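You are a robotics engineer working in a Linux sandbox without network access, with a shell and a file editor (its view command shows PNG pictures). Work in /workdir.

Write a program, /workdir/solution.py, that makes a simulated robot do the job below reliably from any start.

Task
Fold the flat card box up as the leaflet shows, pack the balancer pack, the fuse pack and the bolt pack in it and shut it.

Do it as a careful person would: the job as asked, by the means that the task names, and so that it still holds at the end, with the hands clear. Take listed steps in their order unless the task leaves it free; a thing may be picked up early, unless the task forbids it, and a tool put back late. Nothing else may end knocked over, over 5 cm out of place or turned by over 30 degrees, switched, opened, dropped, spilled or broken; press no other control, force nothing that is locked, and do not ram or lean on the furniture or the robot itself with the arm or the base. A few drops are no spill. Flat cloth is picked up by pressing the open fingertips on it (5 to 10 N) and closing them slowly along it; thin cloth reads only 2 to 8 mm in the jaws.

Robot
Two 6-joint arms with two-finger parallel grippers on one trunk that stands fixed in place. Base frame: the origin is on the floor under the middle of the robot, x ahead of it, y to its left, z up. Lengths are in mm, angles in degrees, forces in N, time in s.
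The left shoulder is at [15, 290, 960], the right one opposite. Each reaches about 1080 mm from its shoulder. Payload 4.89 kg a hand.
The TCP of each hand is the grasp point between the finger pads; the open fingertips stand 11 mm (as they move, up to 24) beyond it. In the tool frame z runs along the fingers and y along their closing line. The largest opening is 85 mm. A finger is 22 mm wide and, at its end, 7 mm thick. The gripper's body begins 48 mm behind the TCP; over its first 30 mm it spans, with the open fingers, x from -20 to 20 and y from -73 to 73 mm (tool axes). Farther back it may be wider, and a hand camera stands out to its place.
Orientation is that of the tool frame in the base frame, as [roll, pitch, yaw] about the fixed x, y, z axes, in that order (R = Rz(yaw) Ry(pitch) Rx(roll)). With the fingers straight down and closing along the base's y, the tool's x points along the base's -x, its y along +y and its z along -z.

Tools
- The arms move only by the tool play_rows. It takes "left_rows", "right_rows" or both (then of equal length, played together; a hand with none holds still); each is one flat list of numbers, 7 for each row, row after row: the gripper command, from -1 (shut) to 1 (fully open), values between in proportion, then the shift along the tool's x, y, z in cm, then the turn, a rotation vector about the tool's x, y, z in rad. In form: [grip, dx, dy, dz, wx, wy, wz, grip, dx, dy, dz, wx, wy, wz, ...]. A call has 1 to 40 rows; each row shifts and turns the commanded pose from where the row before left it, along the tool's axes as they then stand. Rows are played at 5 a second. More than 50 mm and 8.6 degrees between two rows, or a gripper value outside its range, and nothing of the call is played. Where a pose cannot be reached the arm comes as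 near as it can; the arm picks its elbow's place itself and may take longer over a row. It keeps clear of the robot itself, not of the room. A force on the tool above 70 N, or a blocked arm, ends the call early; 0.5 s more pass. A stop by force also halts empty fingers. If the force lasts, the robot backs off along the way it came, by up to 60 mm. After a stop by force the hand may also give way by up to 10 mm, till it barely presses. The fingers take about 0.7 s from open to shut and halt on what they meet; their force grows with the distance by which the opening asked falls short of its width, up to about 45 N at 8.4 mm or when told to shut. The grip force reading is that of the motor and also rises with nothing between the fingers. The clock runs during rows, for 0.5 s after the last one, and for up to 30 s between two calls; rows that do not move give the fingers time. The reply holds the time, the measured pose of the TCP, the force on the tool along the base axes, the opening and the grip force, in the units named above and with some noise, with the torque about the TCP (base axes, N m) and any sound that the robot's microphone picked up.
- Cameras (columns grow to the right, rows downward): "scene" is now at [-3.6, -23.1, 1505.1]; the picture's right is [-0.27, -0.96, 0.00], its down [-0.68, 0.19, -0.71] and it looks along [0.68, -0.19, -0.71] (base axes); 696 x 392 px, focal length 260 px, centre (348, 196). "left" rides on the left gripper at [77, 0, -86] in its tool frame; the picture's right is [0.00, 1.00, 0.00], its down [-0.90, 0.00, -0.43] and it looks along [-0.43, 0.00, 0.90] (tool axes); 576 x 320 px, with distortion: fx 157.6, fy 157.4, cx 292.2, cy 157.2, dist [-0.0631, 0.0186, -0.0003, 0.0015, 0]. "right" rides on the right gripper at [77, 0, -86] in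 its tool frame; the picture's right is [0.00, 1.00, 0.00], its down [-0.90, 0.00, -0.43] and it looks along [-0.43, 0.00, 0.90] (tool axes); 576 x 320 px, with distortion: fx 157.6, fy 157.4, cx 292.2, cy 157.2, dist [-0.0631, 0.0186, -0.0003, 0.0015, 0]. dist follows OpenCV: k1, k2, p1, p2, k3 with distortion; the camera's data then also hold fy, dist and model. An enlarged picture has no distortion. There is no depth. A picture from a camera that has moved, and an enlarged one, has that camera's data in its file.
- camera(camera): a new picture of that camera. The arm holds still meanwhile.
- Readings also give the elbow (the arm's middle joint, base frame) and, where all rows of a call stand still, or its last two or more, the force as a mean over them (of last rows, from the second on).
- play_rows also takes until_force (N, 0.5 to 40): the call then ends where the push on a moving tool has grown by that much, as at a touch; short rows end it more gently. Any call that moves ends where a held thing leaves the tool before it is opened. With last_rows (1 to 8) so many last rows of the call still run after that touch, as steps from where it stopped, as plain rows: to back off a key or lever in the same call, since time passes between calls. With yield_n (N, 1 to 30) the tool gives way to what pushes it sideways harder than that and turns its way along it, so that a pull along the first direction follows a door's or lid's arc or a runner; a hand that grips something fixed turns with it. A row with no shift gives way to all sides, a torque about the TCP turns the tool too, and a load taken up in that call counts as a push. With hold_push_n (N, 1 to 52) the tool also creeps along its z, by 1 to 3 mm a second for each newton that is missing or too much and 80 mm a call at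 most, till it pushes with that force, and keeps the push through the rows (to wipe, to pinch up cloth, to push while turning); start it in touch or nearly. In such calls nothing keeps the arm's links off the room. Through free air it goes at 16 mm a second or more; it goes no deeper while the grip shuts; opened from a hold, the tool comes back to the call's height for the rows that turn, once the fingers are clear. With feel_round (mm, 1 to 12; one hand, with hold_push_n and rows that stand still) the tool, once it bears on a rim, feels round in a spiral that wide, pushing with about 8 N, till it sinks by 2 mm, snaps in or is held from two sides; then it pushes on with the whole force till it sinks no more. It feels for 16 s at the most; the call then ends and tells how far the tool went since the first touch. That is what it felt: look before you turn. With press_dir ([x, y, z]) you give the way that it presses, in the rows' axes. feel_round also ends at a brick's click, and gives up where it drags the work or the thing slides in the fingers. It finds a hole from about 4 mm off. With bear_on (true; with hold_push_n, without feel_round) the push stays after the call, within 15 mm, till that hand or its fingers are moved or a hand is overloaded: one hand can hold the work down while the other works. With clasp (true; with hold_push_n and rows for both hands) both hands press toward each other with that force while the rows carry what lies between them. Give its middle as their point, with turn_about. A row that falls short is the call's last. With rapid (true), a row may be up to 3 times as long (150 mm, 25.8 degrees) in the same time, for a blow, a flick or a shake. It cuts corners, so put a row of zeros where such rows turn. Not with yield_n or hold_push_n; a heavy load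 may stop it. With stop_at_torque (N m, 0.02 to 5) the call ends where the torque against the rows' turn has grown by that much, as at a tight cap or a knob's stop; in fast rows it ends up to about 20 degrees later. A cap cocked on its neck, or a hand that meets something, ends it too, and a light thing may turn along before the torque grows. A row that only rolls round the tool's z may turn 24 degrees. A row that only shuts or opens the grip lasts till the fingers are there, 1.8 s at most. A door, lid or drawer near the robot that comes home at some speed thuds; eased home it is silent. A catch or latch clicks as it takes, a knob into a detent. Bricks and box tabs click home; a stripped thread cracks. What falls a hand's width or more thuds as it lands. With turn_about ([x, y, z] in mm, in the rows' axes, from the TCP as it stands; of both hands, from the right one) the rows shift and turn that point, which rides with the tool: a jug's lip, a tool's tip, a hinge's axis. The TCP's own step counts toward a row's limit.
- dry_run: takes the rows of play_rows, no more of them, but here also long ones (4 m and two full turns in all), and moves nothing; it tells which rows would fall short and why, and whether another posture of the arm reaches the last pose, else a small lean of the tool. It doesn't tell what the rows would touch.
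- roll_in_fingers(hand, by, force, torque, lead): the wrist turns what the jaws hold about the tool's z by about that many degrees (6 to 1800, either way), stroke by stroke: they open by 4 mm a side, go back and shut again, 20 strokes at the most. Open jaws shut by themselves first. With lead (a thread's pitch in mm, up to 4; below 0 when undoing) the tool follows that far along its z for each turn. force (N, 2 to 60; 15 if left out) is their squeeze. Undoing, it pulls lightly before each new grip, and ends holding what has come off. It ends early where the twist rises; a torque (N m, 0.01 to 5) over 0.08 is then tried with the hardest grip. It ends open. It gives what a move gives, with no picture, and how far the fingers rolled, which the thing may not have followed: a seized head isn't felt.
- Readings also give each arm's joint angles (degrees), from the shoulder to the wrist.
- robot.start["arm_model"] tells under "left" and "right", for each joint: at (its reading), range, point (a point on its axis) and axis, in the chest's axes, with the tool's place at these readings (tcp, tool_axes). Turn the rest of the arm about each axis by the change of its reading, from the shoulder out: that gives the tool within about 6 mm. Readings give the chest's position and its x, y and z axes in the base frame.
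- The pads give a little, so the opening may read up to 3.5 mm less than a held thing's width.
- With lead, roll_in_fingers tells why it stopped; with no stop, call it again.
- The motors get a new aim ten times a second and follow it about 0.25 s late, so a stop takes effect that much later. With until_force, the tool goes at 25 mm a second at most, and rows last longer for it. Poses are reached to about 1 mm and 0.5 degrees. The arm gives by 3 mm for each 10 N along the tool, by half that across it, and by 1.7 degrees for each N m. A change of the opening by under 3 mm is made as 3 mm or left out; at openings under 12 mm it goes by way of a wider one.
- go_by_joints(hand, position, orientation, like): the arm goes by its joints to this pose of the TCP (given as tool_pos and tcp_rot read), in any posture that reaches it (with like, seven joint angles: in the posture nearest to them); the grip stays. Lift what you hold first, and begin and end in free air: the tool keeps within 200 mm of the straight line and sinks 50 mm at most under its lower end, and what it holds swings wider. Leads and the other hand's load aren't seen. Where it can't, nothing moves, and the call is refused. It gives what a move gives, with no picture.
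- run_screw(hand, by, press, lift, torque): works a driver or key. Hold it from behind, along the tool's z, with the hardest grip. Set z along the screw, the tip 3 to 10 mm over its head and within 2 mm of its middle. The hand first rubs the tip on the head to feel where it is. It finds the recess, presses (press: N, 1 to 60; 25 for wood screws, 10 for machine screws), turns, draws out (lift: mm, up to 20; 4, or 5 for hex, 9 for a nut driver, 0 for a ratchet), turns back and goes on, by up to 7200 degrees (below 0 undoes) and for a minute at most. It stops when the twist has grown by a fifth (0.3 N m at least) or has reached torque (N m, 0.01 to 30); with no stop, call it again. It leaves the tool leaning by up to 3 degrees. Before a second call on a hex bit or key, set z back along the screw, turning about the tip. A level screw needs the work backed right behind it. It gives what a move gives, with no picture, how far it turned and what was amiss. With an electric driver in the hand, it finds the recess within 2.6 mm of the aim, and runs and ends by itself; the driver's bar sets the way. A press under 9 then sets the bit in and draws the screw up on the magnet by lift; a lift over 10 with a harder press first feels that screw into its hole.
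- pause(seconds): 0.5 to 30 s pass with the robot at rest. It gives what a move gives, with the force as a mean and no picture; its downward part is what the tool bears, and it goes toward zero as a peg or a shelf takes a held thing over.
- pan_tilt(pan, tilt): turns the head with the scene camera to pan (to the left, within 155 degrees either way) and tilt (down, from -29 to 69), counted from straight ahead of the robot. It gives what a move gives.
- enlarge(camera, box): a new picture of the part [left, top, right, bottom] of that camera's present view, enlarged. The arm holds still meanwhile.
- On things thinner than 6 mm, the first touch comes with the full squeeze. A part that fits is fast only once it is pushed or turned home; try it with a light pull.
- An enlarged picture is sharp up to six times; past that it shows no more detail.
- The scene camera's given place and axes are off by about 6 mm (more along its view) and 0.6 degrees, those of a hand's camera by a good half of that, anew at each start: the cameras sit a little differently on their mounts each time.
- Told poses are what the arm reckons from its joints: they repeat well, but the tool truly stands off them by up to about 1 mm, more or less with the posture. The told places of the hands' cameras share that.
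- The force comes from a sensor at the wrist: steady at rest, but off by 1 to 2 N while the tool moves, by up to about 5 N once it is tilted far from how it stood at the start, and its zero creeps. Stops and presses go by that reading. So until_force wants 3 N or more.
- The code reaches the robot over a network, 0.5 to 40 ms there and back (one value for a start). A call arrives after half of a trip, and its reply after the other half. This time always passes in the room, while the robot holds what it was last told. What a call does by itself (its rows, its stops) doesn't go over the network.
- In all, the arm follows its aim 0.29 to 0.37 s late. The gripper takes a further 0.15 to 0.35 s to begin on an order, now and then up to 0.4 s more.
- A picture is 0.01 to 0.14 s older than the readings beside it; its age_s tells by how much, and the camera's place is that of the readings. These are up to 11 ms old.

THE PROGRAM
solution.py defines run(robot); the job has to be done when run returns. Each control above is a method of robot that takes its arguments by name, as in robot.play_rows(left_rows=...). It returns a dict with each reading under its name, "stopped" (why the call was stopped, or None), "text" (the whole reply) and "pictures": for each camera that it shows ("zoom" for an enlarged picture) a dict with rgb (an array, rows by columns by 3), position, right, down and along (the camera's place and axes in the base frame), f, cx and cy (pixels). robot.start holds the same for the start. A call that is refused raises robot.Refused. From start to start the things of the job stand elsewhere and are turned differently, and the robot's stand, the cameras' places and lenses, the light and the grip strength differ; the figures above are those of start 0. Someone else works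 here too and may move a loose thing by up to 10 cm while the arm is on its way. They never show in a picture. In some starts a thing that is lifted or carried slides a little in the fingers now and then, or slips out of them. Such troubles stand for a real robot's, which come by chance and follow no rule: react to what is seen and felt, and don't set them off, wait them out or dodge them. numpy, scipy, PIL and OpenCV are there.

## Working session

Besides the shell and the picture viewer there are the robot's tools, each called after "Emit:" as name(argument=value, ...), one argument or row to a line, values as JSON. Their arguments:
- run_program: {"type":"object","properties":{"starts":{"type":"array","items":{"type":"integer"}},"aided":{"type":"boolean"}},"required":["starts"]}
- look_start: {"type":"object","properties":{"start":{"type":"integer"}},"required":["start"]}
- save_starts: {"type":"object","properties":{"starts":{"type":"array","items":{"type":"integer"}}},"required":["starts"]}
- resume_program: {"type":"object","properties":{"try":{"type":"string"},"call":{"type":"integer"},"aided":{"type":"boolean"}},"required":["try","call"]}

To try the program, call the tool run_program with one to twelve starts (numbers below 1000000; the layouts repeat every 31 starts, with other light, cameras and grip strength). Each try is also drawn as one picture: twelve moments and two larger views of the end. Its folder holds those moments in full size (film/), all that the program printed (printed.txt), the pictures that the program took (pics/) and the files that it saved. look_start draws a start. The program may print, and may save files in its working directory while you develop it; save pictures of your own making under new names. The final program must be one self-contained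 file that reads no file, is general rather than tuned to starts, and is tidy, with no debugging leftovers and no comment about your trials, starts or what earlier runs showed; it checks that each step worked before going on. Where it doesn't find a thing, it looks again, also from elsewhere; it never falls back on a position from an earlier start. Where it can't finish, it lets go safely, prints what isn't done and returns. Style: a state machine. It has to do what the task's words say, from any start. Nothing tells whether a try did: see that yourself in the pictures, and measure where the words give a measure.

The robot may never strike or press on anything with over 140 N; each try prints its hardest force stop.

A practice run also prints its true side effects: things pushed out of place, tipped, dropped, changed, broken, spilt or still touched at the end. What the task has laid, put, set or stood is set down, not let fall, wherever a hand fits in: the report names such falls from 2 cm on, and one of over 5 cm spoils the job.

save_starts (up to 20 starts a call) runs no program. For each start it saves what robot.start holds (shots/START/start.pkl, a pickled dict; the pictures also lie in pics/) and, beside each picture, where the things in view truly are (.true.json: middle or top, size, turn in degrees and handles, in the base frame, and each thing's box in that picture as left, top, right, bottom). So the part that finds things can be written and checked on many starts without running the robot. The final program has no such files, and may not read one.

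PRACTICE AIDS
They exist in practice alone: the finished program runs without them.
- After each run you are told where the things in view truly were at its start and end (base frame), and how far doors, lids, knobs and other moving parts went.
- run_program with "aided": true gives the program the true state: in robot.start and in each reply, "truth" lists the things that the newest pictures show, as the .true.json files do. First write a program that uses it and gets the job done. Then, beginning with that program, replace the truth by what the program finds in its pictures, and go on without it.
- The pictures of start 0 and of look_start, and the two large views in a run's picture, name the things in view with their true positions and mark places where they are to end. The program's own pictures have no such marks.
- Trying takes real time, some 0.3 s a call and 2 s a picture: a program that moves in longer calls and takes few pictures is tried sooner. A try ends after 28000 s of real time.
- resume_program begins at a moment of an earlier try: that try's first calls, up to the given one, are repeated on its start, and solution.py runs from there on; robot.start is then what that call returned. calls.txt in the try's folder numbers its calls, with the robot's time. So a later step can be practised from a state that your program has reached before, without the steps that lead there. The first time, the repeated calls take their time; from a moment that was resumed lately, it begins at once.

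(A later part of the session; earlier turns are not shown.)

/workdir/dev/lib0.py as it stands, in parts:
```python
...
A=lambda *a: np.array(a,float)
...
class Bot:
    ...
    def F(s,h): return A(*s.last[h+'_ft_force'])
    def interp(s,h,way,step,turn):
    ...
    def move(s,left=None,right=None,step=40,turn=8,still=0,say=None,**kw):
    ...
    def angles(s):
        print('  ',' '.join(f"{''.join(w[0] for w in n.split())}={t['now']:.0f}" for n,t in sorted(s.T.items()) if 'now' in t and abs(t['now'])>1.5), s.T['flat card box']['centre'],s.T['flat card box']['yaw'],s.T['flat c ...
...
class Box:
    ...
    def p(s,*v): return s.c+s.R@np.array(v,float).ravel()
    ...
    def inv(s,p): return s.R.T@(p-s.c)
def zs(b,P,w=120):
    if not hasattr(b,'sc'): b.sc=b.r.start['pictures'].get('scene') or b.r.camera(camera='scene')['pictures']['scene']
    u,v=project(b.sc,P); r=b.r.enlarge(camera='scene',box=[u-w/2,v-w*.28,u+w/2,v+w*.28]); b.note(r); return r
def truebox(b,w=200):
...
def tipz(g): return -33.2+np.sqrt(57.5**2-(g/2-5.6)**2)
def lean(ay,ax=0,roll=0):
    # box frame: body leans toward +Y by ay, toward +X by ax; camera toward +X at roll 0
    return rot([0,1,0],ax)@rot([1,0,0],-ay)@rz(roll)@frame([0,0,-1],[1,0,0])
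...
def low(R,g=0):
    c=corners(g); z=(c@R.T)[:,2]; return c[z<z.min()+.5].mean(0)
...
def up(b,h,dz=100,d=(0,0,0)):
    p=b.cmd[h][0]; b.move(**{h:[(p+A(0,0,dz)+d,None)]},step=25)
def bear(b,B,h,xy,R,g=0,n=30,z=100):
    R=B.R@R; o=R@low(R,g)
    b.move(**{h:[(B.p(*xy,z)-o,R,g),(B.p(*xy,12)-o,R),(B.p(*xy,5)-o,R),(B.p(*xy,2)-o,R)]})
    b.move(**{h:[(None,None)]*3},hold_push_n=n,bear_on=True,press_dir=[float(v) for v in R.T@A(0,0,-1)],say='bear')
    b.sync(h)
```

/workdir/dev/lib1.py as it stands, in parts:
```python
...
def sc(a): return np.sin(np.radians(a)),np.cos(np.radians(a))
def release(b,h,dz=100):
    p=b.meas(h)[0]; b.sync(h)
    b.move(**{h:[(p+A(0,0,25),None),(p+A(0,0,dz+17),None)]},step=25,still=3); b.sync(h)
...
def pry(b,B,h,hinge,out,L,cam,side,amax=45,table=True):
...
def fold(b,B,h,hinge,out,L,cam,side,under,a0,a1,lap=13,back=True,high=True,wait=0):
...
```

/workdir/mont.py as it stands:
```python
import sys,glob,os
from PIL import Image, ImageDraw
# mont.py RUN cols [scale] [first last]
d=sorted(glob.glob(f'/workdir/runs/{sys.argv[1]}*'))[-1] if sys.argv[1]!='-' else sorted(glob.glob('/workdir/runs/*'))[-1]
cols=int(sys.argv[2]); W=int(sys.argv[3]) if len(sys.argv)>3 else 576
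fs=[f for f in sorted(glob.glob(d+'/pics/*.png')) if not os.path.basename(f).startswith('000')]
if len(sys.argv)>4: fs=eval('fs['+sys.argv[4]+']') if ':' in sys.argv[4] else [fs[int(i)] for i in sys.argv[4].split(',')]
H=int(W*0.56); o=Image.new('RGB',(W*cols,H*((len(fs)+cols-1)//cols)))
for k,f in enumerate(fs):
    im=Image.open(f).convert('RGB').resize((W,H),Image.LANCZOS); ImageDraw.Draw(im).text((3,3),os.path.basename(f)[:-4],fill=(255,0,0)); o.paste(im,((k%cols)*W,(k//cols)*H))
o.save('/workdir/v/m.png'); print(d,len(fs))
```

Emit:
resume_program(
  try="018_start9",
  call=96,
  aided=true,
)

```text
start 9: the program ran to its end; ended at 194 s after 18 calls; force stops 0; side effects: spares box is still touched; spares box inner is still touched; picture: runs/019_start9/film.png
truly, at the start (base frame, mm): flat card box middle [741.0, -273.0, 741.0], turned -177.0 degrees; balancer pack middle [1004.0, 16.0, 749.0], turned 147.0 degrees; flat card box inside top [741.0, -275.0, 743.0], turned -177.0 degrees; fuse pack middle [975.0, -87.0, 748.0], turned -7.0 degrees; bolt pack middle [786.0, 66.0, 748.0], turned -43.0 degrees; flat card box right lid wing middle [646.0, -481.0, 741.0], turned to 0.0 degrees (shut 90.0, open 0.0); flat card box right back ear middle [628.0, -380.0, 741.0], turned to 0.0 degrees (shut 90.0, open 0.0); flat card box lid middle [753.0, -471.0, 741.0], turned to -0.0 degrees (shut 90.0, open 0.0); flat card box back wall middle [747.0, -375.0, 741.0], turned to -0.0 degrees (shut 90.0, open 0.0); flat card box lid flap middle [759.0, -563.0, 741.0], turned to 0.0 degrees (shut 90.0, open 0.0); flat card box right side middle [622.0, -280.0, 741.0], turned to -0.0 degrees (shut 90.0, open 0.0); flat card box left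 lid wing middle [861.0, -468.0, 741.0], turned to 0.0 degrees (shut 90.0, open 0.0); flat card box left back ear middle [866.0, -366.0, 741.0], turned to 0.0 degrees (shut 90.0, open 0.0); flat card box left side middle [860.0, -266.0, 741.0], turned to -0.0 degrees (shut 90.0, open 0.0); flat card box right front ear middle [616.0, -181.0, 741.0], turned to -0.0 degrees (shut 90.0, open 0.0); flat card box front wall middle [735.0, -172.0, 741.0], turned to -0.0 degrees (shut 90.0, open 0.0)
truly, at the end (base frame, mm): flat card box middle [698.0, -218.0, 741.0], turned 180.0 degrees; flat card box inside top [698.0, -219.0, 743.0], turned 180.0 degrees; bolt pack middle [786.0, 66.0, 748.0], turned -43.0 degrees; flat card box inner wall middle [698.0, -161.0, 778.0], turned to 101.9 degrees (shut 90.0, open 0.0); flat card box wall top middle [698.0, -144.0, 799.0], turned to 48.7 degrees (shut 90.0, open 0.0); flat card box front wall middle [698.0, -143.0, 769.0], turned to 88.1 degrees (shut 90.0, open 0.0); flat card box back wall middle [697.0, -319.0, 741.0], turned to 0.0 degrees (shut 90.0, open 0.0); flat card box left back ear middle [761.0, -291.0, 770.0], turned to 84.4 degrees (shut 90.0, open 0.0); flat card box left front ear middle [761.0, -147.0, 770.0], turned to 89.4 degrees (shut 90.0, open 0.0); flat card box right front ear middle [635.0, -147.0, 770.0], turned to 89.4 degrees (shut 90.0, open 0.0); flat card box right back ear middle [634.0, -294.0, 770.0], turned to 79.2 degrees (shut 90.0, open 0.0); flat card box left side middle [790.0, -218.0, 769.0], turned to 87.7 degrees (shut 90.0, open 0.0); flat card box right side middle [605.0, -217.0, 769.0], turned to 87.7 degrees (shut 90.0, open 0.0); flat card box lid middle [697.0, -416.0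, 741.0], turned to -0.0 degrees (shut 90.0, open 0.0); flat card box left lid wing middle [805.0, -420.0, 742.0], turned to 0.0 degrees (shut 90.0, open 0.0); flat card box right lid wing middle [589.0, -419.0, 742.0], turned to 0.0 degrees (shut 90.0, open 0.0)
truly, parts that move: flat card box right lid wing turns from 90 (shut) to 0 (open) degrees: 0 at the start, 0 to 0 on the way, 0 at the end; flat card box right back ear turns from 90 (shut) to 0 (open) degrees: 0 at the start, 0 to 79.2 on the way, 79.2 at the end; flat card box lid turns from 90 (shut) to 0 (open) degrees: -0 at the start, -0 to -0 on the way, -0 at the end; flat card box back wall turns from 90 (shut) to 0 (open) degrees: -0 at the start, -0 to -0 on the way, 0 at the end; flat card box lid flap turns from 90 (shut) to 0 (open) degrees: 0 at the start, 0 to 0 on the way, 0 at the end; flat card box right side turns from 90 (shut) to 0 (open) degrees: -0 at the start, -0 to 87.9 on the way, 87.7 at the end; flat card box left lid wing turns from 90 (shut) to 0 (open) degrees: 0 at the start, 0 to 0 on the way, 0 at the end; flat card box left back ear turns from 90 (shut) to 0 (open) degrees: 0 at the start, 0 to 84.4 on the way, 84.4 at the end
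4
left_joint angles: [32.6, 61.9, 0.0, 47.9, 109.7, 89.9, 32.1]
left_elbow: [372.0, 212.0, 1159.9]
right_tool_pos: [698.1, -278.3, 763.8]
right_tcp_rot: [141.4, 0.4, 179.4]
right_ft_force: [-0.8, -0.6, 30.1]
right_mean force: [-0.6, -0.59, 29.98]
right_still pressing with: 30
right_wrist_torque: [0.3, 0.33, 0.18]
right_gripper_width: 0.0
right_gripper_force: 18.2
right_joint angles: [-13.0, 41.6, 0.0, 100.5, 132.7, 52.3, -15.8]
right_elbow: [337.0, -477.0, 1278.1]
left joints allow a turn about the tool's z of: [200.0, -140.0]
chest position: [-0.6, 0.1, 960.0]
chest axes: [[1.0, 0.0, 0.0007], [0.0, 1.0, -0.0003], [-0.0007, 0.0003, 1.0]]
head pan, tilt: [-8.4, 43.0]
push left t 187.3 p [ 698.2 -147.1  785.9] err [-0.1  0.9  2.9] F [-2.5  3.8  4.9] w 9.3
   fw=90 iw=120 lbe=84 lfe=90 ls=88 rbe=79 rfe=90 rs=88 wt=59 [698.0, -218.0, 741.0] 180.0 0
push left t 188.8 p [ 698.2 -147.1  785.8] err [-0.1  0.9  5.8] F [-3.9  5.  10.8] w 9.3
   fw=90 iw=120 lbe=84 lfe=90 ls=88 rbe=79 rfe=90 rs=88 wt=60 [698.0, -218.0, 741.0] 180.0 0
push left t 190.4 p [ 698.2 -147.1  785.8] err [-0.1  0.9  8.8] F [-2.1  5.  15.6] w 9.3
   fw=90 iw=120 lbe=84 lfe=90 ls=88 rbe=79 rfe=90 rs=88 wt=60 [698.0, -218.0, 741.0] 180.0 0
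push left t 191.9 p [ 698.2 -147.2  785.8] err [-0.1  0.8 11.8] F [-3.8  6.1 21.7] w 9.3
   fw=90 iw=119 lbe=84 lfe=90 ls=88 rbe=79 rfe=90 rs=88 wt=60 [698.0, -218.0, 741.0] 180.0 0
time_s: 191.9
left_tool_pos: [698.2, -147.2, 785.8]
left_tcp_rot: [-179.8, 0.0, 179.6]
left_ft_force: [-3.8, 6.1, 21.7]
left_mean force: [-3.73, 6.24, 21.3]
left_wrist_torque: [0.2, 0.05, 0.09]
left_gripper_width: 9.3
left_gripper_force: 16.5
left_joint angles: [32.5, 62.0, 0.0, 47.9, 109.9, 89.8, 32.1]
left_elbow: [373.0, 212.1, 1160.0]
right_tool_pos: [698.1, -278.5, 763.9]
right_tcp_rot: [141.4, 0.5, 179.4]
right_ft_force: [1.1, -1.5, 28.5]
right_mean force: [1.06, -1.3, 28.4]
right_still pressing with: 30
right_wrist_torque: [0.31, 0.31, 0.16]
right_gripper_width: 0.0
right_gripper_force: 18.1
right_joint angles: [-13.0, 41.6, 0.0, 100.5, 132.9, 52.4, -15.7]
right_elbow: [337.0, -477.0, 1278.1]
left joints allow a turn about the tool's z of: [200.0, -140.0]
chest position: [-1.1, 0.4, 960.0]
chest axes: [[1.0, 0.0, 0.0012], [0.0, 1.0, -0.0005], [-0.0012, 0.0005, 1.0]]
head pan, tilt: [-8.4, 43.0]
open left t 194.3 p [ 698.1 -156.   785.7] err [-0.2  0.   0.2] F [-0.1 -0.8  0.5] w 30.9
   fw=88 iw=102 lbe=84 lfe=89 ls=88 rbe=79 rfe=89 rs=88 wt=49 [698.0, -218.0, 741.0] 180.0 0
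```

```bash
cd /workdir && cat > dev/e11.py <<'EOF'
def run(robot):
    b=Bot(robot); b.T['flat card box']={'centre':(697,-217,741)}
    B=truebox(b)
    h='left'
    def look(): zs(b,B.p(0,-90,40),110); b.angles()
    def inner(y,z,l,g=0):
        R=B.R@lean(-l); s,c=sc(l)
        return (B.p(0,y-g/2*c,z-g/2*s)-R[:,2]*tipz(g),R,g)
    def outer(y,z,l,g):
        s,c=sc(l); return inner(y+g*c,z+g*s,l,g)
    def arc(a,l,r=77):
        s,c=sc(a); return inner(-74.1-r*c,1.5+r*s,l)
    b.move(left=[inner(-200,40,50),inner(-190,14,50),arc(10,50,88)],step=10,still=1,say='under')
    b.move(left=[arc(a,np.interp(a,[40,110],[50,25]),np.interp(a,[10,35],[88,77])) for a in np.linspace(10,110,20)],step=10,still=1,say='raise'); look()
    y,z=-74.1+77*sc(20)[0],1.5+77*sc(20)[1]
    b.move(left=[inner(y+g/8,z,20,g) for g in np.linspace(0,46,8)],still=2,say='open'); look()
    b.move(left=[inner(-35,66,20,46),inner(-33,55,20,46)],step=4,still=2,say='down0'); look()
    b.move(left=[inner(-32,36,15,46)],step=4,still=2,say='down'); look()
    b.move(left=[outer(-76,20,0,46)],step=4,turn=3,still=2,say='down2'); look()
    for g0,g1 in ((46,28),(28,16),(16,16),(16,10)):
        b.move(left=[outer(-76,np.interp(g,[16,46],[12,20]),0,g) for g in np.linspace(g0,g1,4)],still=3,say='close'); look(); print(b.last['left_gripper_force'])
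    b.move(left=[outer(-77,12,0,g) for g in np.linspace(14,30,4)],still=4,say='open'); look()
EOF
cat dev/lib0.py dev/lib1.py dev/e11.py > solution.py
```

```text
(no output)
```

Emit:
resume_program(
  try="017_start9",
  call=75,
  aided=true,
)

```text
start 9: the program ran to its end; ended at 182 s after 23 calls; force stops 0; side effects: spares box is still touched; spares box inner is still touched; picture: runs/020_start9/film.png
truly, at the start (base frame, mm): flat card box middle [741.0, -273.0, 741.0], turned -177.0 degrees; balancer pack middle [1004.0, 16.0, 749.0], turned 147.0 degrees; flat card box inside top [741.0, -275.0, 743.0], turned -177.0 degrees; fuse pack middle [975.0, -87.0, 748.0], turned -7.0 degrees; bolt pack middle [786.0, 66.0, 748.0], turned -43.0 degrees; flat card box right lid wing middle [646.0, -481.0, 741.0], turned to 0.0 degrees (shut 90.0, open 0.0); flat card box right back ear middle [628.0, -380.0, 741.0], turned to 0.0 degrees (shut 90.0, open 0.0); flat card box lid middle [753.0, -471.0, 741.0], turned to -0.0 degrees (shut 90.0, open 0.0); flat card box back wall middle [747.0, -375.0, 741.0], turned to -0.0 degrees (shut 90.0, open 0.0); flat card box lid flap middle [759.0, -563.0, 741.0], turned to 0.0 degrees (shut 90.0, open 0.0); flat card box right side middle [622.0, -280.0, 741.0], turned to -0.0 degrees (shut 90.0, open 0.0); flat card box left lid wing middle [861.0, -468.0, 741.0], turned to 0.0 degrees (shut 90.0, open 0.0); flat card box left back ear middle [866.0, -366.0, 741.0], turned to 0.0 degrees (shut 90.0, open 0.0); flat card box left side middle [860.0, -266.0, 741.0], turned to -0.0 degrees (shut 90.0, open 0.0); flat card box right front ear middle [616.0, -181.0, 741.0], turned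 to -0.0 degrees (shut 90.0, open 0.0); flat card box front wall middle [735.0, -172.0, 741.0], turned to -0.0 degrees (shut 90.0, open 0.0)
truly, at the end (base frame, mm): flat card box middle [698.0, -218.0, 741.0], turned 180.0 degrees; flat card box inside top [698.0, -220.0, 743.0], turned 180.0 degrees; bolt pack middle [786.0, 66.0, 748.0], turned -43.0 degrees; flat card box inner wall middle [698.0, -159.0, 776.0], turned to 107.2 degrees (shut 90.0, open 0.0); flat card box front wall middle [698.0, -143.0, 769.0], turned to 88.8 degrees (shut 90.0, open 0.0); flat card box wall top middle [698.0, -145.0, 799.0], turned to 48.9 degrees (shut 90.0, open 0.0); flat card box back wall middle [697.0, -320.0, 741.0], turned to 0.0 degrees (shut 90.0, open 0.0); flat card box left front ear middle [762.0, -147.0, 770.0], turned to 89.5 degrees (shut 90.0, open 0.0); flat card box left back ear middle [761.0, -292.0, 770.0], turned to 84.4 degrees (shut 90.0, open 0.0); flat card box right front ear middle [635.0, -147.0, 770.0], turned to 89.5 degrees (shut 90.0, open 0.0); flat card box right back ear middle [634.0, -294.0, 770.0], turned to 79.2 degrees (shut 90.0, open 0.0); flat card box left side middle [790.0, -219.0, 769.0], turned to 87.6 degrees (shut 90.0, open 0.0); flat card box right side middle [605.0, -218.0, 769.0], turned to 87.6 degrees (shut 90.0, open 0.0); flat card box lid middle [697.0, -416.0, 741.0], turned to -0.0 degrees (shut 90.0, open 0.0); flat card box left lid wing middle [804.0, -420.0, 742.0], turned to 0.0 degrees (shut 90.0, open 0.0); flat card box right lid wing middle [589.0, -419.0, 742.0], turned to 0.0 degrees (shut 90.0, open 0.0)
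truly, parts that move: flat card box right lid wing turns from 90 (shut) to 0 (open) degrees: 0 at the start, 0 to 0 on the way, 0 at the end; flat card box right back ear turns from 90 (shut) to 0 (open) degrees: 0 at the start, 0 to 79.2 on the way, 79.2 at the end; flat card box lid turns from 90 (shut) to 0 (open) degrees: -0 at the start, -0 to -0 on the way, -0 at the end; flat card box back wall turns from 90 (shut) to 0 (open) degrees: -0 at the start, -0 to -0 on the way, 0 at the end; flat card box lid flap turns from 90 (shut) to 0 (open) degrees: 0 at the start, 0 to 0 on the way, 0 at the end; flat card box right side turns from 90 (shut) to 0 (open) degrees: -0 at the start, -0 to 87.7 on the way, 87.6 at the end; flat card box left lid wing turns from 90 (shut) to 0 (open) degrees: 0 at the start, 0 to 0 on the way, 0 at the end; flat card box left back ear turns from 90 (shut) to 0 (open) degrees: 0 at the start, 0 to 84.4 on the way, 84.4 at the end
   iw=5 lbe=84 lfe=83 ls=80 rbe=79 rfe=85 rs=80 wt=30 [698.0, -218.0, 741.0] 180.0 0
under left t 155.5 p [700.5 -39.2 772.5] err [ 0.7 -0.4  0.3] F [ 0.4 -2.7 -1.4] w 0.0
raise left t 160.4 p [ 699.1 -159.7  837.2] err [0.5 0.4 1.6] F [-0.7 -0.6  0.8] w 0.0
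   fw=91 iw=10 lbe=84 lfe=98 ls=80 rbe=79 rfe=98 rs=80 wt=46 [698.0, -218.0, 741.0] 180.0 0
open left t 163.2 p [ 699.2 -147.6  828.9] err [ 0.5 -0.6  2.6] F [-0.3 -1.9  3.2] w 46.5
   fw=92 iw=12 lbe=84 lfe=100 ls=80 rbe=79 rfe=100 rs=80 wt=48 [698.0, -218.0, 741.0] 180.0 0
down0 left t 165.6 p [ 699.4 -156.5  812.2] err [ 0.8 -0.5  4.8] F [-2.8 -0.7  7.4] w 48.0
   fw=91 iw=51 lbe=84 lfe=98 ls=81 rbe=79 rfe=98 rs=81 wt=40 [698.0, -218.0, 741.0] 180.0 0
down left t 167.7 p [ 699.1 -159.2  797.7] err [ 0.5 -1.   6.8] F [-1.  -2.3 12.2] w 51.9
   fw=88 iw=89 lbe=84 lfe=89 ls=82 rbe=79 rfe=89 rs=82 wt=31 [698.0, -218.0, 741.0] 180.0 0
down2 left t 170.7 p [ 699.1 -164.8  788.8] err [0.6 0.2 7.2] F [-1.9  2.6 11.7] w 52.5
   fw=89 iw=98 lbe=84 lfe=90 ls=84 rbe=79 rfe=90 rs=84 wt=35 [698.0, -218.0, 741.0] 180.0 0
close left t 172.9 p [ 698.9 -160.5  787.1] err [ 0.3 -4.5  8.2] F [-1.8 -8.3 13.2] w 43.5
   fw=89 iw=106 lbe=84 lfe=90 ls=85 rbe=79 rfe=90 rs=85 wt=42 [698.0, -218.0, 741.0] 180.0 0
11.8
close left t 175.0 p [ 699.5 -151.5  780.2] err [ 0.8 -1.5  4. ] F [ 0.2 -2.3  6. ] w 18.0
   fw=90 iw=113 lbe=84 lfe=90 ls=87 rbe=79 rfe=90 rs=87 wt=55 [698.0, -218.0, 741.0] 180.0 0
3.0
close left t 177.2 p [ 699.2 -151.2  778.3] err [ 0.5 -1.2  2.1] F [ 0.7 -1.1  2.8] w 17.1
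   fw=90 iw=114 lbe=84 lfe=90 ls=88 rbe=79 rfe=90 rs=88 wt=55 [698.0, -218.0, 741.0] 180.0 0
2.1
close left t 179.3 p [ 699.1 -148.2  777.1] err [ 0.4 -1.2  0.8] F [ 1.7 -2.3  1. ] w 10.8
   fw=90 iw=120 lbe=84 lfe=90 ls=88 rbe=79 rfe=90 rs=88 wt=57 [698.0, -218.0, 741.0] 180.0 0
3.3
open left t 181.7 p [ 699.4 -155.9  776.7] err [0.8 0.1 1.2] F [ 0.2 -0.9  1.3] w 30.0
   fw=89 iw=107 lbe=84 lfe=90 ls=88 rbe=79 rfe=90 rs=88 wt=49 [698.0, -218.0, 741.0] 180.0 0
```

```bash
cd /workdir && tail -5 runs/020_start9/calls.txt; cat > dev/e12.py <<'EOF'
def run(robot):
    b=Bot(robot); b.T['flat card box']={'centre':(697,-217,741)}
    B=truebox(b)
    def look(): zs(b,B.p(0,-70,40),110); b.angles()
    release(b,'right',70)
    R=B.R@lean(45); o=R@low(R)
    b.move(right=[(B.p(-55,-70,80)-o,R)],step=20,still=2,say='over'); look()
    for z in (62,56,50,44):
        b.move(right=[(B.p(-55,-70,z)-o,R)],step=3,still=2,say='press'); look()
    print([l for l in b.last['text'].split('\n') if not l.startswith(('left_','right_','chest'))])
    b.move(right=[(B.p(-55,-70,80)-o,R),(B.p(-55,30,100)-o,R)],step=20,still=2,say='over'); look()
    b.move(left=[(None,None,30)],still=4,say='open'); look()
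EOF
cat dev/lib0.py dev/lib1.py dev/e12.py > solution.py
```

```text
94 177.2 s enlarge
95 179.3 s play_rows
96 179.3 s enlarge
97 181.7 s play_rows
98 181.7 s enlarge
```

Emit:
resume_program(
  try="020_start9",
  call=95,
  aided=true,
)

```text
start 9: the program ran to its end; ended at 199 s after 17 calls; force stops 0; side effects: spares box front is still touched; spares box inner is still touched; picture: runs/021_start9/film.png
truly, at the start (base frame, mm): flat card box middle [741.0, -273.0, 741.0], turned -177.0 degrees; balancer pack middle [1004.0, 16.0, 749.0], turned 147.0 degrees; flat card box inside top [741.0, -275.0, 743.0], turned -177.0 degrees; fuse pack middle [975.0, -87.0, 748.0], turned -7.0 degrees; bolt pack middle [786.0, 66.0, 748.0], turned -43.0 degrees; flat card box right lid wing middle [646.0, -481.0, 741.0], turned to 0.0 degrees (shut 90.0, open 0.0); flat card box right back ear middle [628.0, -380.0, 741.0], turned to 0.0 degrees (shut 90.0, open 0.0); flat card box lid middle [753.0, -471.0, 741.0], turned to -0.0 degrees (shut 90.0, open 0.0); flat card box back wall middle [747.0, -375.0, 741.0], turned to -0.0 degrees (shut 90.0, open 0.0); flat card box lid flap middle [759.0, -563.0, 741.0], turned to 0.0 degrees (shut 90.0, open 0.0); flat card box right side middle [622.0, -280.0, 741.0], turned to -0.0 degrees (shut 90.0, open 0.0); flat card box left lid wing middle [861.0, -468.0, 741.0], turned to 0.0 degrees (shut 90.0, open 0.0); flat card box left back ear middle [866.0, -366.0, 741.0], turned to 0.0 degrees (shut 90.0, open 0.0); flat card box left side middle [860.0, -266.0, 741.0], turned to -0.0 degrees (shut 90.0, open 0.0); flat card box right front ear middle [616.0, -181.0, 741.0], turned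 to -0.0 degrees (shut 90.0, open 0.0); flat card box front wall middle [735.0, -172.0, 741.0], turned to -0.0 degrees (shut 90.0, open 0.0)
truly, at the end (base frame, mm): flat card box middle [700.0, -206.0, 742.0], turned -180.0 degrees; balancer pack middle [1004.0, 16.0, 749.0], turned 147.0 degrees; flat card box inside top [700.0, -207.0, 743.0], turned -180.0 degrees; fuse pack middle [975.0, -87.0, 748.0], turned -7.0 degrees; bolt pack middle [786.0, 66.0, 748.0], turned -43.0 degrees; flat card box inner wall middle [700.0, -147.0, 776.0], turned to 102.7 degrees (shut 90.0, open 0.0); flat card box front wall middle [700.0, -131.0, 769.0], turned to 88.4 degrees (shut 90.0, open 0.0); flat card box wall top middle [700.0, -133.0, 799.0], turned to 52.7 degrees (shut 90.0, open 0.0); flat card box left front ear middle [763.0, -134.0, 770.0], turned to 89.5 degrees (shut 90.0, open 0.0); flat card box right front ear middle [637.0, -135.0, 770.0], turned to 89.5 degrees (shut 90.0, open 0.0); flat card box left back ear middle [764.0, -279.0, 770.0], turned to 84.3 degrees (shut 90.0, open 0.0); flat card box left side middle [793.0, -205.0, 769.0], turned to 88.0 degrees (shut 90.0, open 0.0); flat card box right side middle [608.0, -206.0, 769.0], turned to 88.0 degrees (shut 90.0, open 0.0); flat card box back wall middle [701.0, -307.0, 741.0], turned to 0.0 degrees (shut 90.0, open 0.0); flat card box right back ear middle [637.0, -282.0, 770.0], turned to 79.2 degrees (shut 90.0, open 0.0); flat card box lid middle [702.0, -404.0, 741.0], turned to 0.0 degrees (shut 90.0, open 0.0)
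truly, parts that move: flat card box right lid wing turns from 90 (shut) to 0 (open) degrees: 0 at the start, 0 to 0 on the way, 0 at the end; flat card box right back ear turns from 90 (shut) to 0 (open) degrees: 0 at the start, 0 to 79.2 on the way, 79.2 at the end; flat card box lid turns from 90 (shut) to 0 (open) degrees: -0 at the start, -0 to 0.1 on the way, 0 at the end; flat card box back wall turns from 90 (shut) to 0 (open) degrees: -0 at the start, -0.1 to -0 on the way, 0 at the end; flat card box lid flap turns from 90 (shut) to 0 (open) degrees: 0 at the start, 0 to 0 on the way, 0 at the end; flat card box right side turns from 90 (shut) to 0 (open) degrees: -0 at the start, -0 to 88.3 on the way, 88 at the end; flat card box left lid wing turns from 90 (shut) to 0 (open) degrees: 0 at the start, 0 to 0 on the way, 0 at the end; flat card box left back ear turns from 90 (shut) to 0 (open) degrees: 0 at the start, 0 to 84.4 on the way, 84.3 at the end
   fw=90 iw=120 lbe=84 lfe=90 ls=88 rbe=79 rfe=90 rs=88 wt=57 [698.0, -218.0, 741.0] 180.0 0
over right t 184.9 p [ 752.7 -162.2  840.8] err [-0.6 -1.5 -0.8] F [ -0.7 -10.1  -3.2] w 0.0
   fw=90 iw=120 lbe=84 lfe=90 ls=88 rbe=79 rfe=90 rs=88 wt=58 [701.0, -215.0, 742.0] -180.0 0
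press right t 187.3 p [ 753.5 -163.3  826.7] err [ 0.2 -2.6  3.1] F [ 1.9 -9.1  4.4] w 0.0
   fw=90 iw=120 lbe=84 lfe=90 ls=88 rbe=79 rfe=90 rs=88 wt=58 [701.0, -215.0, 742.0] -180.0 0
press right t 188.8 p [ 753.2 -163.2  820. ] err [-0.1 -2.5  2.4] F [ 2.  -9.1  3. ] w 0.0
   fw=90 iw=120 lbe=84 lfe=90 ls=88 rbe=79 rfe=90 rs=88 wt=58 [700.0, -215.0, 741.0] -180.0 0
press right t 190.4 p [ 753.7 -163.2  817.4] err [ 0.4 -2.5  5.8] F [-2.  -8.3 12.3] w 0.0
   fw=90 iw=119 lbe=84 lfe=90 ls=88 rbe=79 rfe=90 rs=88 wt=58 [701.0, -215.0, 742.0] -180.0 0
   TXT ['stopped in row 4 (left hand): the held thing left the tool; the commanded pose is now the measured one']
press right t 192.6 p [ 753.9 -163.4  816.4] err [0. 0. 0.] F [-0.1 -3.2  4.2] w 0.0
   fw=90 iw=109 lbe=84 lfe=90 ls=88 rbe=79 rfe=90 rs=88 wt=69 [701.0, -215.0, 742.0] -180.0 0
['time_s: 192.6', "right joints allow a turn about the tool's z of: [180.0, -170.0]", 'head pan, tilt: [-8.4, 43.0]', 'stopped in row 4 (left hand): the held thing left the tool; the commanded pose is now the measured one']
over right t 195.4 p [ 753.2 -260.2  860.3] err [ 0.4  0.5 -1.3] F [ 1.7 -1.4 -0.7] w 0.0
   fw=90 iw=113 lbe=84 lfe=90 ls=88 rbe=79 rfe=90 rs=88 wt=66 [701.0, -215.0, 742.0] -180.0 0
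open left t 198.6 p [ 700.2 -144.8  775. ] err [ 1.1  3.4 -2. ] F [ 0.3 -0.2 -0.1] w 30.3
   fw=88 iw=103 lbe=84 lfe=90 ls=88 rbe=79 rfe=90 rs=88 wt=53 [700.0, -206.0, 742.0] -180.0 0
```

```bash
cd /workdir && python3 mont.py - 3 600 -8:-2
```

```text
/workdir/runs/021_start9 6
```

View /workdir/v/m.png

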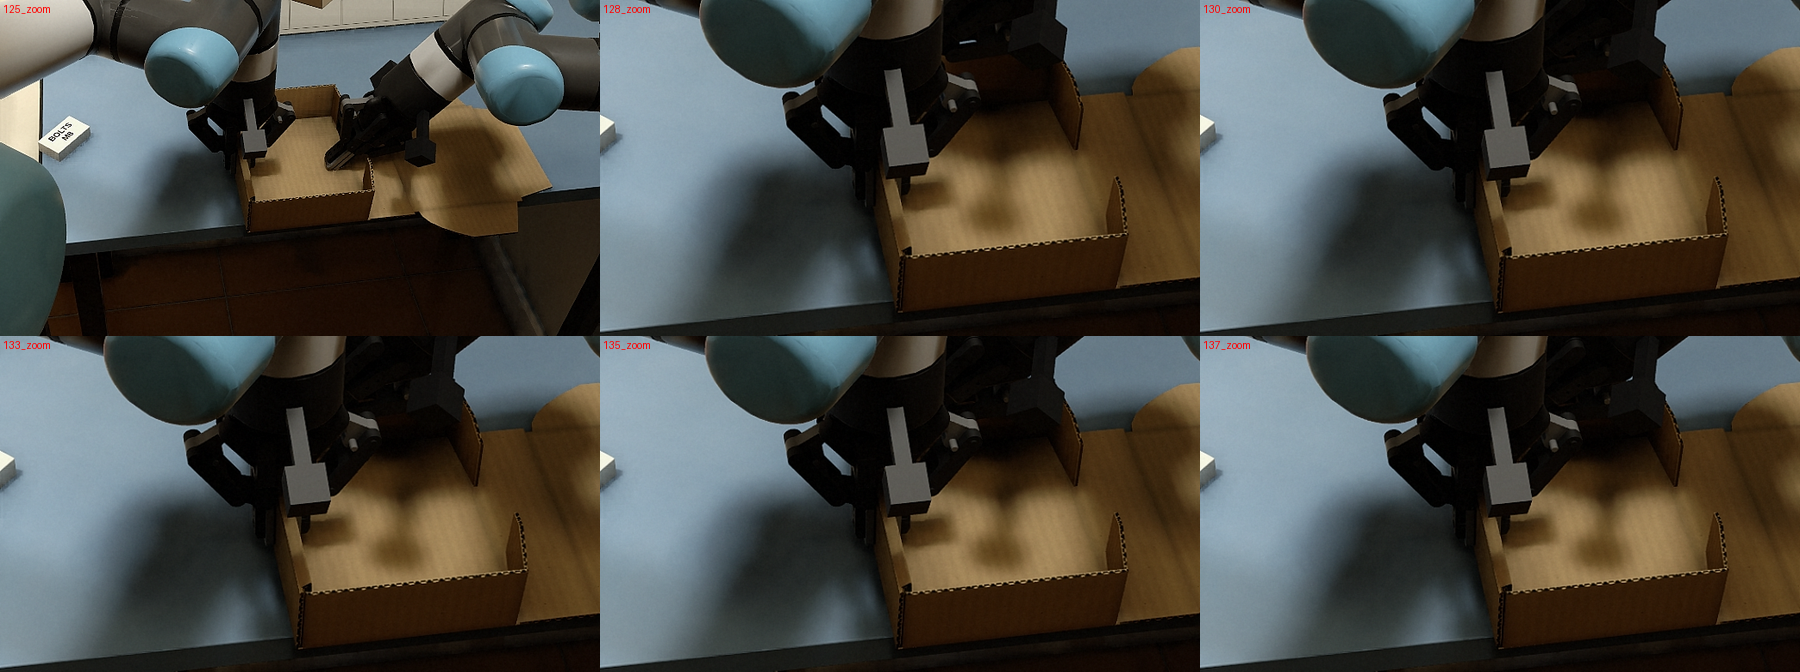

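```bash
cd /workdir && cat > dev/e12.py <<'EOF'
def run(robot):
    b=Bot(robot); b.T['flat card box']={'centre':(697,-217,741)}
    B=truebox(b)
    def look(): zs(b,B.p(0,-70,40),110); b.angles()
    release(b,'right',70)
    R=B.R@lean(60); o=R@low(R)
    b.move(right=[(B.p(55,-20,90)-o,R),(B.p(55,-70,68)-o,R)],step=20,still=2,say='over'); look()
    for z in (56,50,44,44,38,38,32):
        b.move(right=[(B.p(55,-70,z)-o,R)],step=3,still=2,say='press'); look()
    b.move(right=[(B.p(55,-70,68)-o,R),(B.p(55,30,100)-o,R)],step=20,still=2,say='over'); look()
    b.move(left=[(None,None,30)],still=4,say='open'); look()
EOF
cat dev/lib0.py dev/lib1.py dev/e12.py > solution.py
```

```text
(no output)
```

Emit:
resume_program(
  try="020_start9",
  call=95,
  aided=true,
)

```text
start 9: the program ran to its end; ended at 204 s after 23 calls; force stops 0; side effects: spares box front is still touched; spares box inner is still touched; picture: runs/022_start9/film.png
truly, at the start (base frame, mm): flat card box middle [741.0, -273.0, 741.0], turned -177.0 degrees; balancer pack middle [1004.0, 16.0, 749.0], turned 147.0 degrees; flat card box inside top [741.0, -275.0, 743.0], turned -177.0 degrees; fuse pack middle [975.0, -87.0, 748.0], turned -7.0 degrees; bolt pack middle [786.0, 66.0, 748.0], turned -43.0 degrees; flat card box right lid wing middle [646.0, -481.0, 741.0], turned to 0.0 degrees (shut 90.0, open 0.0); flat card box right back ear middle [628.0, -380.0, 741.0], turned to 0.0 degrees (shut 90.0, open 0.0); flat card box lid middle [753.0, -471.0, 741.0], turned to -0.0 degrees (shut 90.0, open 0.0); flat card box back wall middle [747.0, -375.0, 741.0], turned to -0.0 degrees (shut 90.0, open 0.0); flat card box lid flap middle [759.0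, -563.0, 741.0], turned to 0.0 degrees (shut 90.0, open 0.0); flat card box right side middle [622.0, -280.0, 741.0], turned to -0.0 degrees (shut 90.0, open 0.0); flat card box left lid wing middle [861.0, -468.0, 741.0], turned to 0.0 degrees (shut 90.0, open 0.0); flat card box left back ear middle [866.0, -366.0, 741.0], turned to 0.0 degrees (shut 90.0, open 0.0); flat card box left side middle [860.0, -266.0, 741.0], turned to -0.0 degrees (shut 90.0, open 0.0); flat card box right front ear middle [616.0, -181.0, 741.0], turned to -0.0 degrees (shut 90.0, open 0.0); flat card box front wall middle [735.0, -172.0, 741.0], turned to -0.0 degrees (shut 90.0, open 0.0)
truly, at the end (base frame, mm): flat card box middle [698.0, -209.0, 742.0], turned 180.0 degrees; balancer pack middle [1004.0, 16.0, 749.0], turned 147.0 degrees; flat card box inside top [698.0, -211.0, 743.0], turned 180.0 degrees; fuse pack middle [975.0, -87.0, 748.0], turned -7.0 degrees; bolt pack middle [786.0, 66.0, 748.0], turned -43.0 degrees; flat card box inner wall middle [699.0, -151.0, 776.0], turned to 99.9 degrees (shut 90.0, open 0.0); flat card box front wall middle [699.0, -134.0, 769.0], turned to 88.3 degrees (shut 90.0, open 0.0); flat card box wall top middle [699.0, -136.0, 799.0], turned to 55.3 degrees (shut 90.0, open 0.0); flat card box right front ear middle [636.0, -138.0, 770.0], turned to 89.5 degrees (shut 90.0, open 0.0); flat card box right back ear middle [634.0, -285.0, 770.0], turned to 79.2 degrees (shut 90.0, open 0.0); flat card box left side middle [791.0, -210.0, 769.0], turned to 88.1 degrees (shut 90.0, open 0.0); flat card box right side middle [606.0, -208.0, 769.0], turned to 88.0 degrees (shut 90.0, open 0.0); flat card box back wall middle [698.0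, -311.0, 741.0], turned to -0.0 degrees (shut 90.0, open 0.0); flat card box left back ear middle [761.0, -283.0, 770.0], turned to 84.3 degrees (shut 90.0, open 0.0); flat card box lid middle [697.0, -407.0, 741.0], turned to 0.0 degrees (shut 90.0, open 0.0); flat card box right lid wing middle [589.0, -410.0, 742.0], turned to 0.0 degrees (shut 90.0, open 0.0)
truly, parts that move: flat card box right lid wing turns from 90 (shut) to 0 (open) degrees: 0 at the start, 0 to 0 on the way, 0 at the end; flat card box right back ear turns from 90 (shut) to 0 (open) degrees: 0 at the start, 0 to 79.2 on the way, 79.2 at the end; flat card box lid turns from 90 (shut) to 0 (open) degrees: -0 at the start, -0 to 0.1 on the way, 0 at the end; flat card box back wall turns from 90 (shut) to 0 (open) degrees: -0 at the start, -0.1 to -0 on the way, -0 at the end; flat card box lid flap turns from 90 (shut) to 0 (open) degrees: 0 at the start, 0 to 0 on the way, 0 at the end; flat card box right side turns from 90 (shut) to 0 (open) degrees: -0 at the start, -0 to 88.3 on the way, 88 at the end; flat card box left lid wing turns from 90 (shut) to 0 (open) degrees: 0 at the start, 0 to 0 on the way, 0 at the end; flat card box left back ear turns from 90 (shut) to 0 (open) degrees: 0 at the start, 0 to 84.4 on the way, 84.3 at the end
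   fw=90 iw=120 lbe=84 ls=88 rbe=79 rfe=90 rs=88 wt=57 [698.0, -218.0, 741.0] 180.0 0
over right t 185.2 p [ 643.3 -165.4  824.8] err [ 0.  -0.1 -0.8] F [ 2.3 -2.8 -0.9] w 0.0
   fw=90 iw=120 lbe=84 ls=88 rbe=79 rfe=90 rs=88 wt=58 [698.0, -218.0, 742.0] 180.0 0
   TXT ['stopped in row 6 (left hand): the held thing left the tool; the commanded pose is now the measured one']
press right t 188.3 p [ 643.5 -164.4  816.8] err [0. 0. 0.] F [ 1.3 -1.   1.4] w 0.0
   fw=90 iw=118 lbe=84 ls=88 rbe=79 rfe=90 rs=88 wt=60 [698.0, -218.0, 741.0] 180.0 0
press right t 190.2 p [ 643.7 -165.8  814.3] err [ 0.4 -0.5  6.7] F [-2.8 -0.7 20.1] w 0.0
   fw=90 iw=109 lbe=84 ls=88 rbe=79 rfe=90 rs=88 wt=69 [698.0, -218.0, 741.0] 180.0 0
press right t 191.8 p [ 643.8 -166.2  813.2] err [ 0.5 -0.9 11.6] F [-6.1 -1.3 35.5] w 0.0
   fw=90 iw=109 lbe=84 ls=88 rbe=79 rfe=90 rs=88 wt=70 [698.0, -218.0, 741.0] 180.0 0
press right t 193.1 p [ 643.8 -166.2  813.2] err [ 0.5 -0.9 11.6] F [-6.  -1.  35.4] w 0.0
   fw=90 iw=109 lbe=84 ls=88 rbe=79 rfe=90 rs=88 wt=70 [698.0, -218.0, 741.0] 180.0 0
press right t 194.7 p [ 643.9 -166.8  812.4] err [ 0.6 -1.5 16.8] F [-10.5  -0.4  51.2] w 0.0
   fw=90 iw=108 lbe=84 ls=88 rbe=79 rfe=90 rs=88 wt=70 [698.0, -218.0, 741.0] 180.0 0
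press right t 196.0 p [ 643.9 -166.8  812.4] err [ 0.6 -1.5 16.8] F [-10.4  -0.3  50.7] w 0.0
   fw=90 iw=108 lbe=84 ls=88 rbe=79 rfe=90 rs=88 wt=70 [698.0, -218.0, 741.0] 180.0 0
press right t 197.6 p [ 644.3 -166.8  807.7] err [ 1.  -1.5 18.1] F [-8.  -0.2 52.6] w 10.5
   fw=90 iw=108 lbe=84 ls=88 rbe=79 rfe=90 rs=88 wt=70 [698.0, -218.0, 741.0] 180.0 0
over right t 200.3 p [ 643.2 -265.7  857.1] err [ 0.4 -0.4 -0.5] F [ 1.8 -1.8 -0.7] w 0.0
   fw=90 iw=110 lbe=84 ls=88 rbe=79 rfe=90 rs=88 wt=68 [698.0, -218.0, 742.0] 179.0 0
open left t 203.6 p [ 698.9 -147.6  777. ] err [-0.2  0.6  0. ] F [-0.3 -1.   1.2] w 30.3
   fw=88 iw=100 lbe=84 ls=88 rbe=79 rfe=90 rs=88 wt=55 [698.0, -209.0, 742.0] 180.0 0
```

```bash
cd /workdir && cat > dev/e12.py <<'EOF'
def run(robot):
    b=Bot(robot); b.T['flat card box']={'centre':(697,-217,741)}
    B=truebox(b)
    def look():
        zs(b,B.p(0,-70,30),70); print('    ',[b.T[k]['now'] for k in ('front wall','wall top','inner wall','right side')],b.last['left_gripper_width'],b.last['left_gripper_force'],b.F('left'))
    release(b,'right',70)
    R=B.R@lean(60); o=R@low(R)
    b.move(right=[(B.p(55,-20,90)-o,R),(B.p(55,-70,68)-o,R)],step=20,still=2,say='over'); look()
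    for z in (56,50,47):
        b.move(right=[(B.p(55,-70,z)-o,R)],step=3,still=2,say='press'); look()
    for g in (7,4,0):
        b.move(left=[(None,None,g)],right=[(B.p(55,-70,47)-o,R)],still=6); look()
    for z in (44,38):
        b.move(right=[(B.p(55,-70,z)-o,R)],step=3,still=2,say='press'); look()
    b.move(right=[(B.p(55,-70,68)-o,R),(B.p(55,30,100)-o,R)],step=20,still=2,say='over'); look()
    b.move(left=[(None,None,30)],still=4,say='open'); look()
EOF
cat dev/lib0.py dev/lib1.py dev/e12.py > solution.py
```

```text
(no output)
```

Emit:
resume_program(
  try="020_start9",
  call=95,
  aided=true,
)

```text
start 9: the program ran to its end; ended at 208 s after 25 calls; force stops 0; side effects: none; picture: runs/023_start9/film.png
truly, at the start (base frame, mm): flat card box middle [741.0, -273.0, 741.0], turned -177.0 degrees; balancer pack middle [1004.0, 16.0, 749.0], turned 147.0 degrees; flat card box inside top [741.0, -275.0, 743.0], turned -177.0 degrees; fuse pack middle [975.0, -87.0, 748.0], turned -7.0 degrees; bolt pack middle [786.0, 66.0, 748.0], turned -43.0 degrees; flat card box right lid wing middle [646.0, -481.0, 741.0], turned to 0.0 degrees (shut 90.0, open 0.0); flat card box right back ear middle [628.0, -380.0, 741.0], turned to 0.0 degrees (shut 90.0, open 0.0); flat card box lid middle [753.0, -471.0, 741.0], turned to -0.0 degrees (shut 90.0, open 0.0); flat card box back wall middle [747.0, -375.0, 741.0], turned to -0.0 degrees (shut 90.0, open 0.0); flat card box lid flap middle [759.0, -563.0, 741.0], turned to 0.0 degrees (shut 90.0, open 0.0); flat card box right side middle [622.0, -280.0, 741.0], turned to -0.0 degrees (shut 90.0, open 0.0); flat card box left lid wing middle [861.0, -468.0, 741.0],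 turned to 0.0 degrees (shut 90.0, open 0.0); flat card box left back ear middle [866.0, -366.0, 741.0], turned to 0.0 degrees (shut 90.0, open 0.0); flat card box left side middle [860.0, -266.0, 741.0], turned to -0.0 degrees (shut 90.0, open 0.0); flat card box right front ear middle [616.0, -181.0, 741.0], turned to -0.0 degrees (shut 90.0, open 0.0); flat card box front wall middle [735.0, -172.0, 741.0], turned to -0.0 degrees (shut 90.0, open 0.0)
truly, at the end (base frame, mm): flat card box middle [698.0, -218.0, 742.0], turned 180.0 degrees; balancer pack middle [1004.0, 16.0, 749.0], turned 147.0 degrees; flat card box inside top [698.0, -219.0, 743.0], turned 180.0 degrees; fuse pack middle [975.0, -87.0, 748.0], turned -7.0 degrees; bolt pack middle [786.0, 66.0, 748.0], turned -43.0 degrees; flat card box inner wall middle [699.0, -150.0, 770.0], turned to 93.7 degrees (shut 90.0, open 0.0); flat card box front wall middle [699.0, -143.0, 769.0], turned to 89.5 degrees (shut 90.0, open 0.0); flat card box wall top middle [699.0, -147.0, 797.0], turned to 85.6 degrees (shut 90.0, open 0.0); flat card box right front ear middle [636.0, -146.0, 769.0], turned to 89.6 degrees (shut 90.0, open 0.0); flat card box right back ear middle [635.0, -293.0, 769.0], turned to 79.2 degrees (shut 90.0, open 0.0); flat card box right side middle [607.0, -217.0, 769.0], turned to 89.1 degrees (shut 90.0, open 0.0); flat card box left side middle [790.0, -218.0, 769.0], turned to 89.1 degrees (shut 90.0, open 0.0); flat card box back wall middle [698.0, -319.0, 742.0], turned to -0.0 degrees (shut 90.0, open 0.0); flat card box left back ear middle [761.0, -292.0, 769.0], turned to 84.4 degrees (shut 90.0, open 0.0); flat card box lid middle [697.0, -416.0, 741.0], turned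 to 0.0 degrees (shut 90.0, open 0.0); flat card box right lid wing middle [589.0, -418.0, 742.0], turned to 0.0 degrees (shut 90.0, open 0.0)
truly, parts that move: flat card box right lid wing turns from 90 (shut) to 0 (open) degrees: 0 at the start, 0 to 0 on the way, 0 at the end; flat card box right back ear turns from 90 (shut) to 0 (open) degrees: 0 at the start, 0 to 79.2 on the way, 79.2 at the end; flat card box lid turns from 90 (shut) to 0 (open) degrees: -0 at the start, -0 to -0 on the way, 0 at the end; flat card box back wall turns from 90 (shut) to 0 (open) degrees: -0 at the start, -0 to -0 on the way, -0 at the end; flat card box lid flap turns from 90 (shut) to 0 (open) degrees: 0 at the start, 0 to 0 on the way, 0 at the end; flat card box right side turns from 90 (shut) to 0 (open) degrees: -0 at the start, -0 to 89.1 on the way, 89.1 at the end; flat card box left lid wing turns from 90 (shut) to 0 (open) degrees: 0 at the start, 0 to 0.1 on the way, 0.1 at the end; flat card box left back ear turns from 90 (shut) to 0 (open) degrees: 0 at the start, 0 to 84.4 on the way, 84.4 at the end
   fw=90 iw=120 lbe=84 ls=88 rbe=79 rfe=90 rs=88 wt=57 [698.0, -218.0, 741.0] 180.0 0
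over right t 185.2 p [ 642.2 -166.1  825.8] err [-1.1 -0.8  0.2] F [ 1.9 -2.8 -0.6] w 0.0
     [90.4, 57.5, 119.8, 87.8] 10.8 3.1 [-0.6 -0.3  2.7]
press right t 187.9 p [ 642.4 -165.4  816.5] err [-0.9 -0.1  2.9] F [ 0.5 -1.6  7.8] w 0.0
     [90.4, 58.6, 119.1, 87.9] 10.5 1.6 [ 0.9 -0.1  2.6]
   TXT ['stopped in row 4 (left hand): the held thing left the tool; the commanded pose is now the measured one']
press right t 189.6 p [ 642.8 -165.5  814.9] err [0. 0. 0.] F [ 0.5 -1.2  3.5] w 0.0
     [90.0, 74.6, 104.5, 88.6] 10.5 1.6 [ 0.3 -0.2  0. ]
   TXT ['heard: click, click', 'heard: click, click']
press right t 191.5 p [ 642.9 -166.3  812.5] err [-0.4 -1.   7.9] F [-7.9 -2.6 26.3] w 0.0
     [90.0, 82.0, 97.8, 88.9] 9.6 0.7 [ 0.5  0.5 -0.6]
     [89.9, 83.6, 96.8, 88.9] 9.6 4.8 [-0.9  1.   1.1]
     [89.9, 83.8, 96.6, 88.9] 9.3 13.0 [-1.5  0.2  1.6]
     [89.9, 84.2, 96.3, 89.0] 9.3 22.9 [ 3.  -0.6  1.3]
press right t 200.1 p [ 643.3 -166.3  811.9] err [ 0.  -1.  10.3] F [-6.2 -1.6 33. ] w 0.0
     [89.9, 85.2, 95.3, 89.0] 9.3 22.5 [ 3.6 -1.1  0.6]
press right t 201.7 p [ 643.2 -166.7  810.9] err [-0.1 -1.4 15.3] F [-10.2  -1.3  48.4] w 0.0
     [90.0, 86.7, 93.8, 89.1] 9.3 23.0 [ 4.5 -2.3  0.3]
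over right t 204.4 p [ 642.5 -265.1  857. ] err [-0.3  0.2 -0.6] F [ 1.9 -1.8 -0.9] w 0.0
     [89.7, 87.0, 93.6, 89.1] 9.3 22.6 [-0.9  0.1  1.8]
open left t 207.5 p [ 699.  -147.   775.9] err [-0.1  1.2 -1.1] F [ 0.  -0.4  0.2] w 30.3
     [89.5, 85.6, 93.7, 89.1] 30.3 0.0 [ 0.  -0.4  0.2]
```

```bash
cd /workdir
tail -2 runs/023_start9/calls.txt; cat > dev/e13.py <<'EOF'
def run(robot):
    b=Bot(robot); b.T['flat card box']={'centre':(697,-217,741)}
    B=truebox(b)
    b.move(left=[(None,None,4)],still=4)
    b.move(left=[(b.cmd['left'][0]+A(0,110,0),None)],step=15,still=2)
    b.move(left=[(None,None,30)],still=3)
    up(b,'left',100); b.move(right=[(B.p(0,150,130),B.R@lean(30))]); B=truebox(b)
    bear(b,B,'left',(0,170),lean(-35),0,40)
    fold(b,B,'right',A(87,228,0),X,46.5,1,Y*30,35,-5,160,wait=4)
    up(b,'right',60)
    pry(b,B,'right',A(-87,215,0),-X,46.5,-1,Y*30,60)
    fold(b,B,'right',A(-87,228,0),-X,46.5,-1,Y*30,0,20,160,high=False,wait=4)
    up(b,'right',60); b.move(right=[(B.p(0,323,100),B.R@lean(0))]); B=truebox(b)
    h='right'; hinge=A(0,267.1,0); out=Y; L=46
    def at(u,w,l=0):
        R=B.R@lean(l); return (B.p(hinge+out*u+Z*(1.5+w))-R@A(0,6.5,24)+Z*dz,R,0)
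    dz=0
    b.move(**{h:[at(L+10,100),at(L+10,8)]},still=1)
    b.move(**{h:[at(L+10,-8)]},step=2,until_force=3)
    dz=B.inv(b.cmd[h][0])[2]-24-.5
    b.move(**{h:[at(L-7,-1.5)]},step=4,still=2,say='edge')
    def arc(a,r,l=0):
        s,c=sc(a); return at(r*c+1.5*s,r*s-1.5*c,l)
    b.move(**{h:[arc(x,L-7) for x in np.linspace(0,75,14)]},say='pry')
    b.move(**{h:[arc(a,L-3) for a in np.linspace(75,45,6)]+[arc(40,L+14)]},still=3)
    zs(b,B.p(hinge),120); b.angles()
    b.move(**{h:[arc(15,L+10,45),arc(20,34,45)]+[arc(a,34,45) for a in np.linspace(20,180,20)]},still=2,say='flap')
    zs(b,B.p(hinge),120); b.angles()
    b.r.pause(seconds=4)
    b.move(**{h:[arc(a,34,45) for a in np.linspace(180,80,8)]+[arc(70,70,45)]},still=2)
    zs(b,B.p(hinge),160); b.angles()
EOF
cat dev/lib0.py dev/lib1.py dev/e13.py > solution.py
```

```text
119 207.5 s play_rows
120 207.5 s enlarge
```

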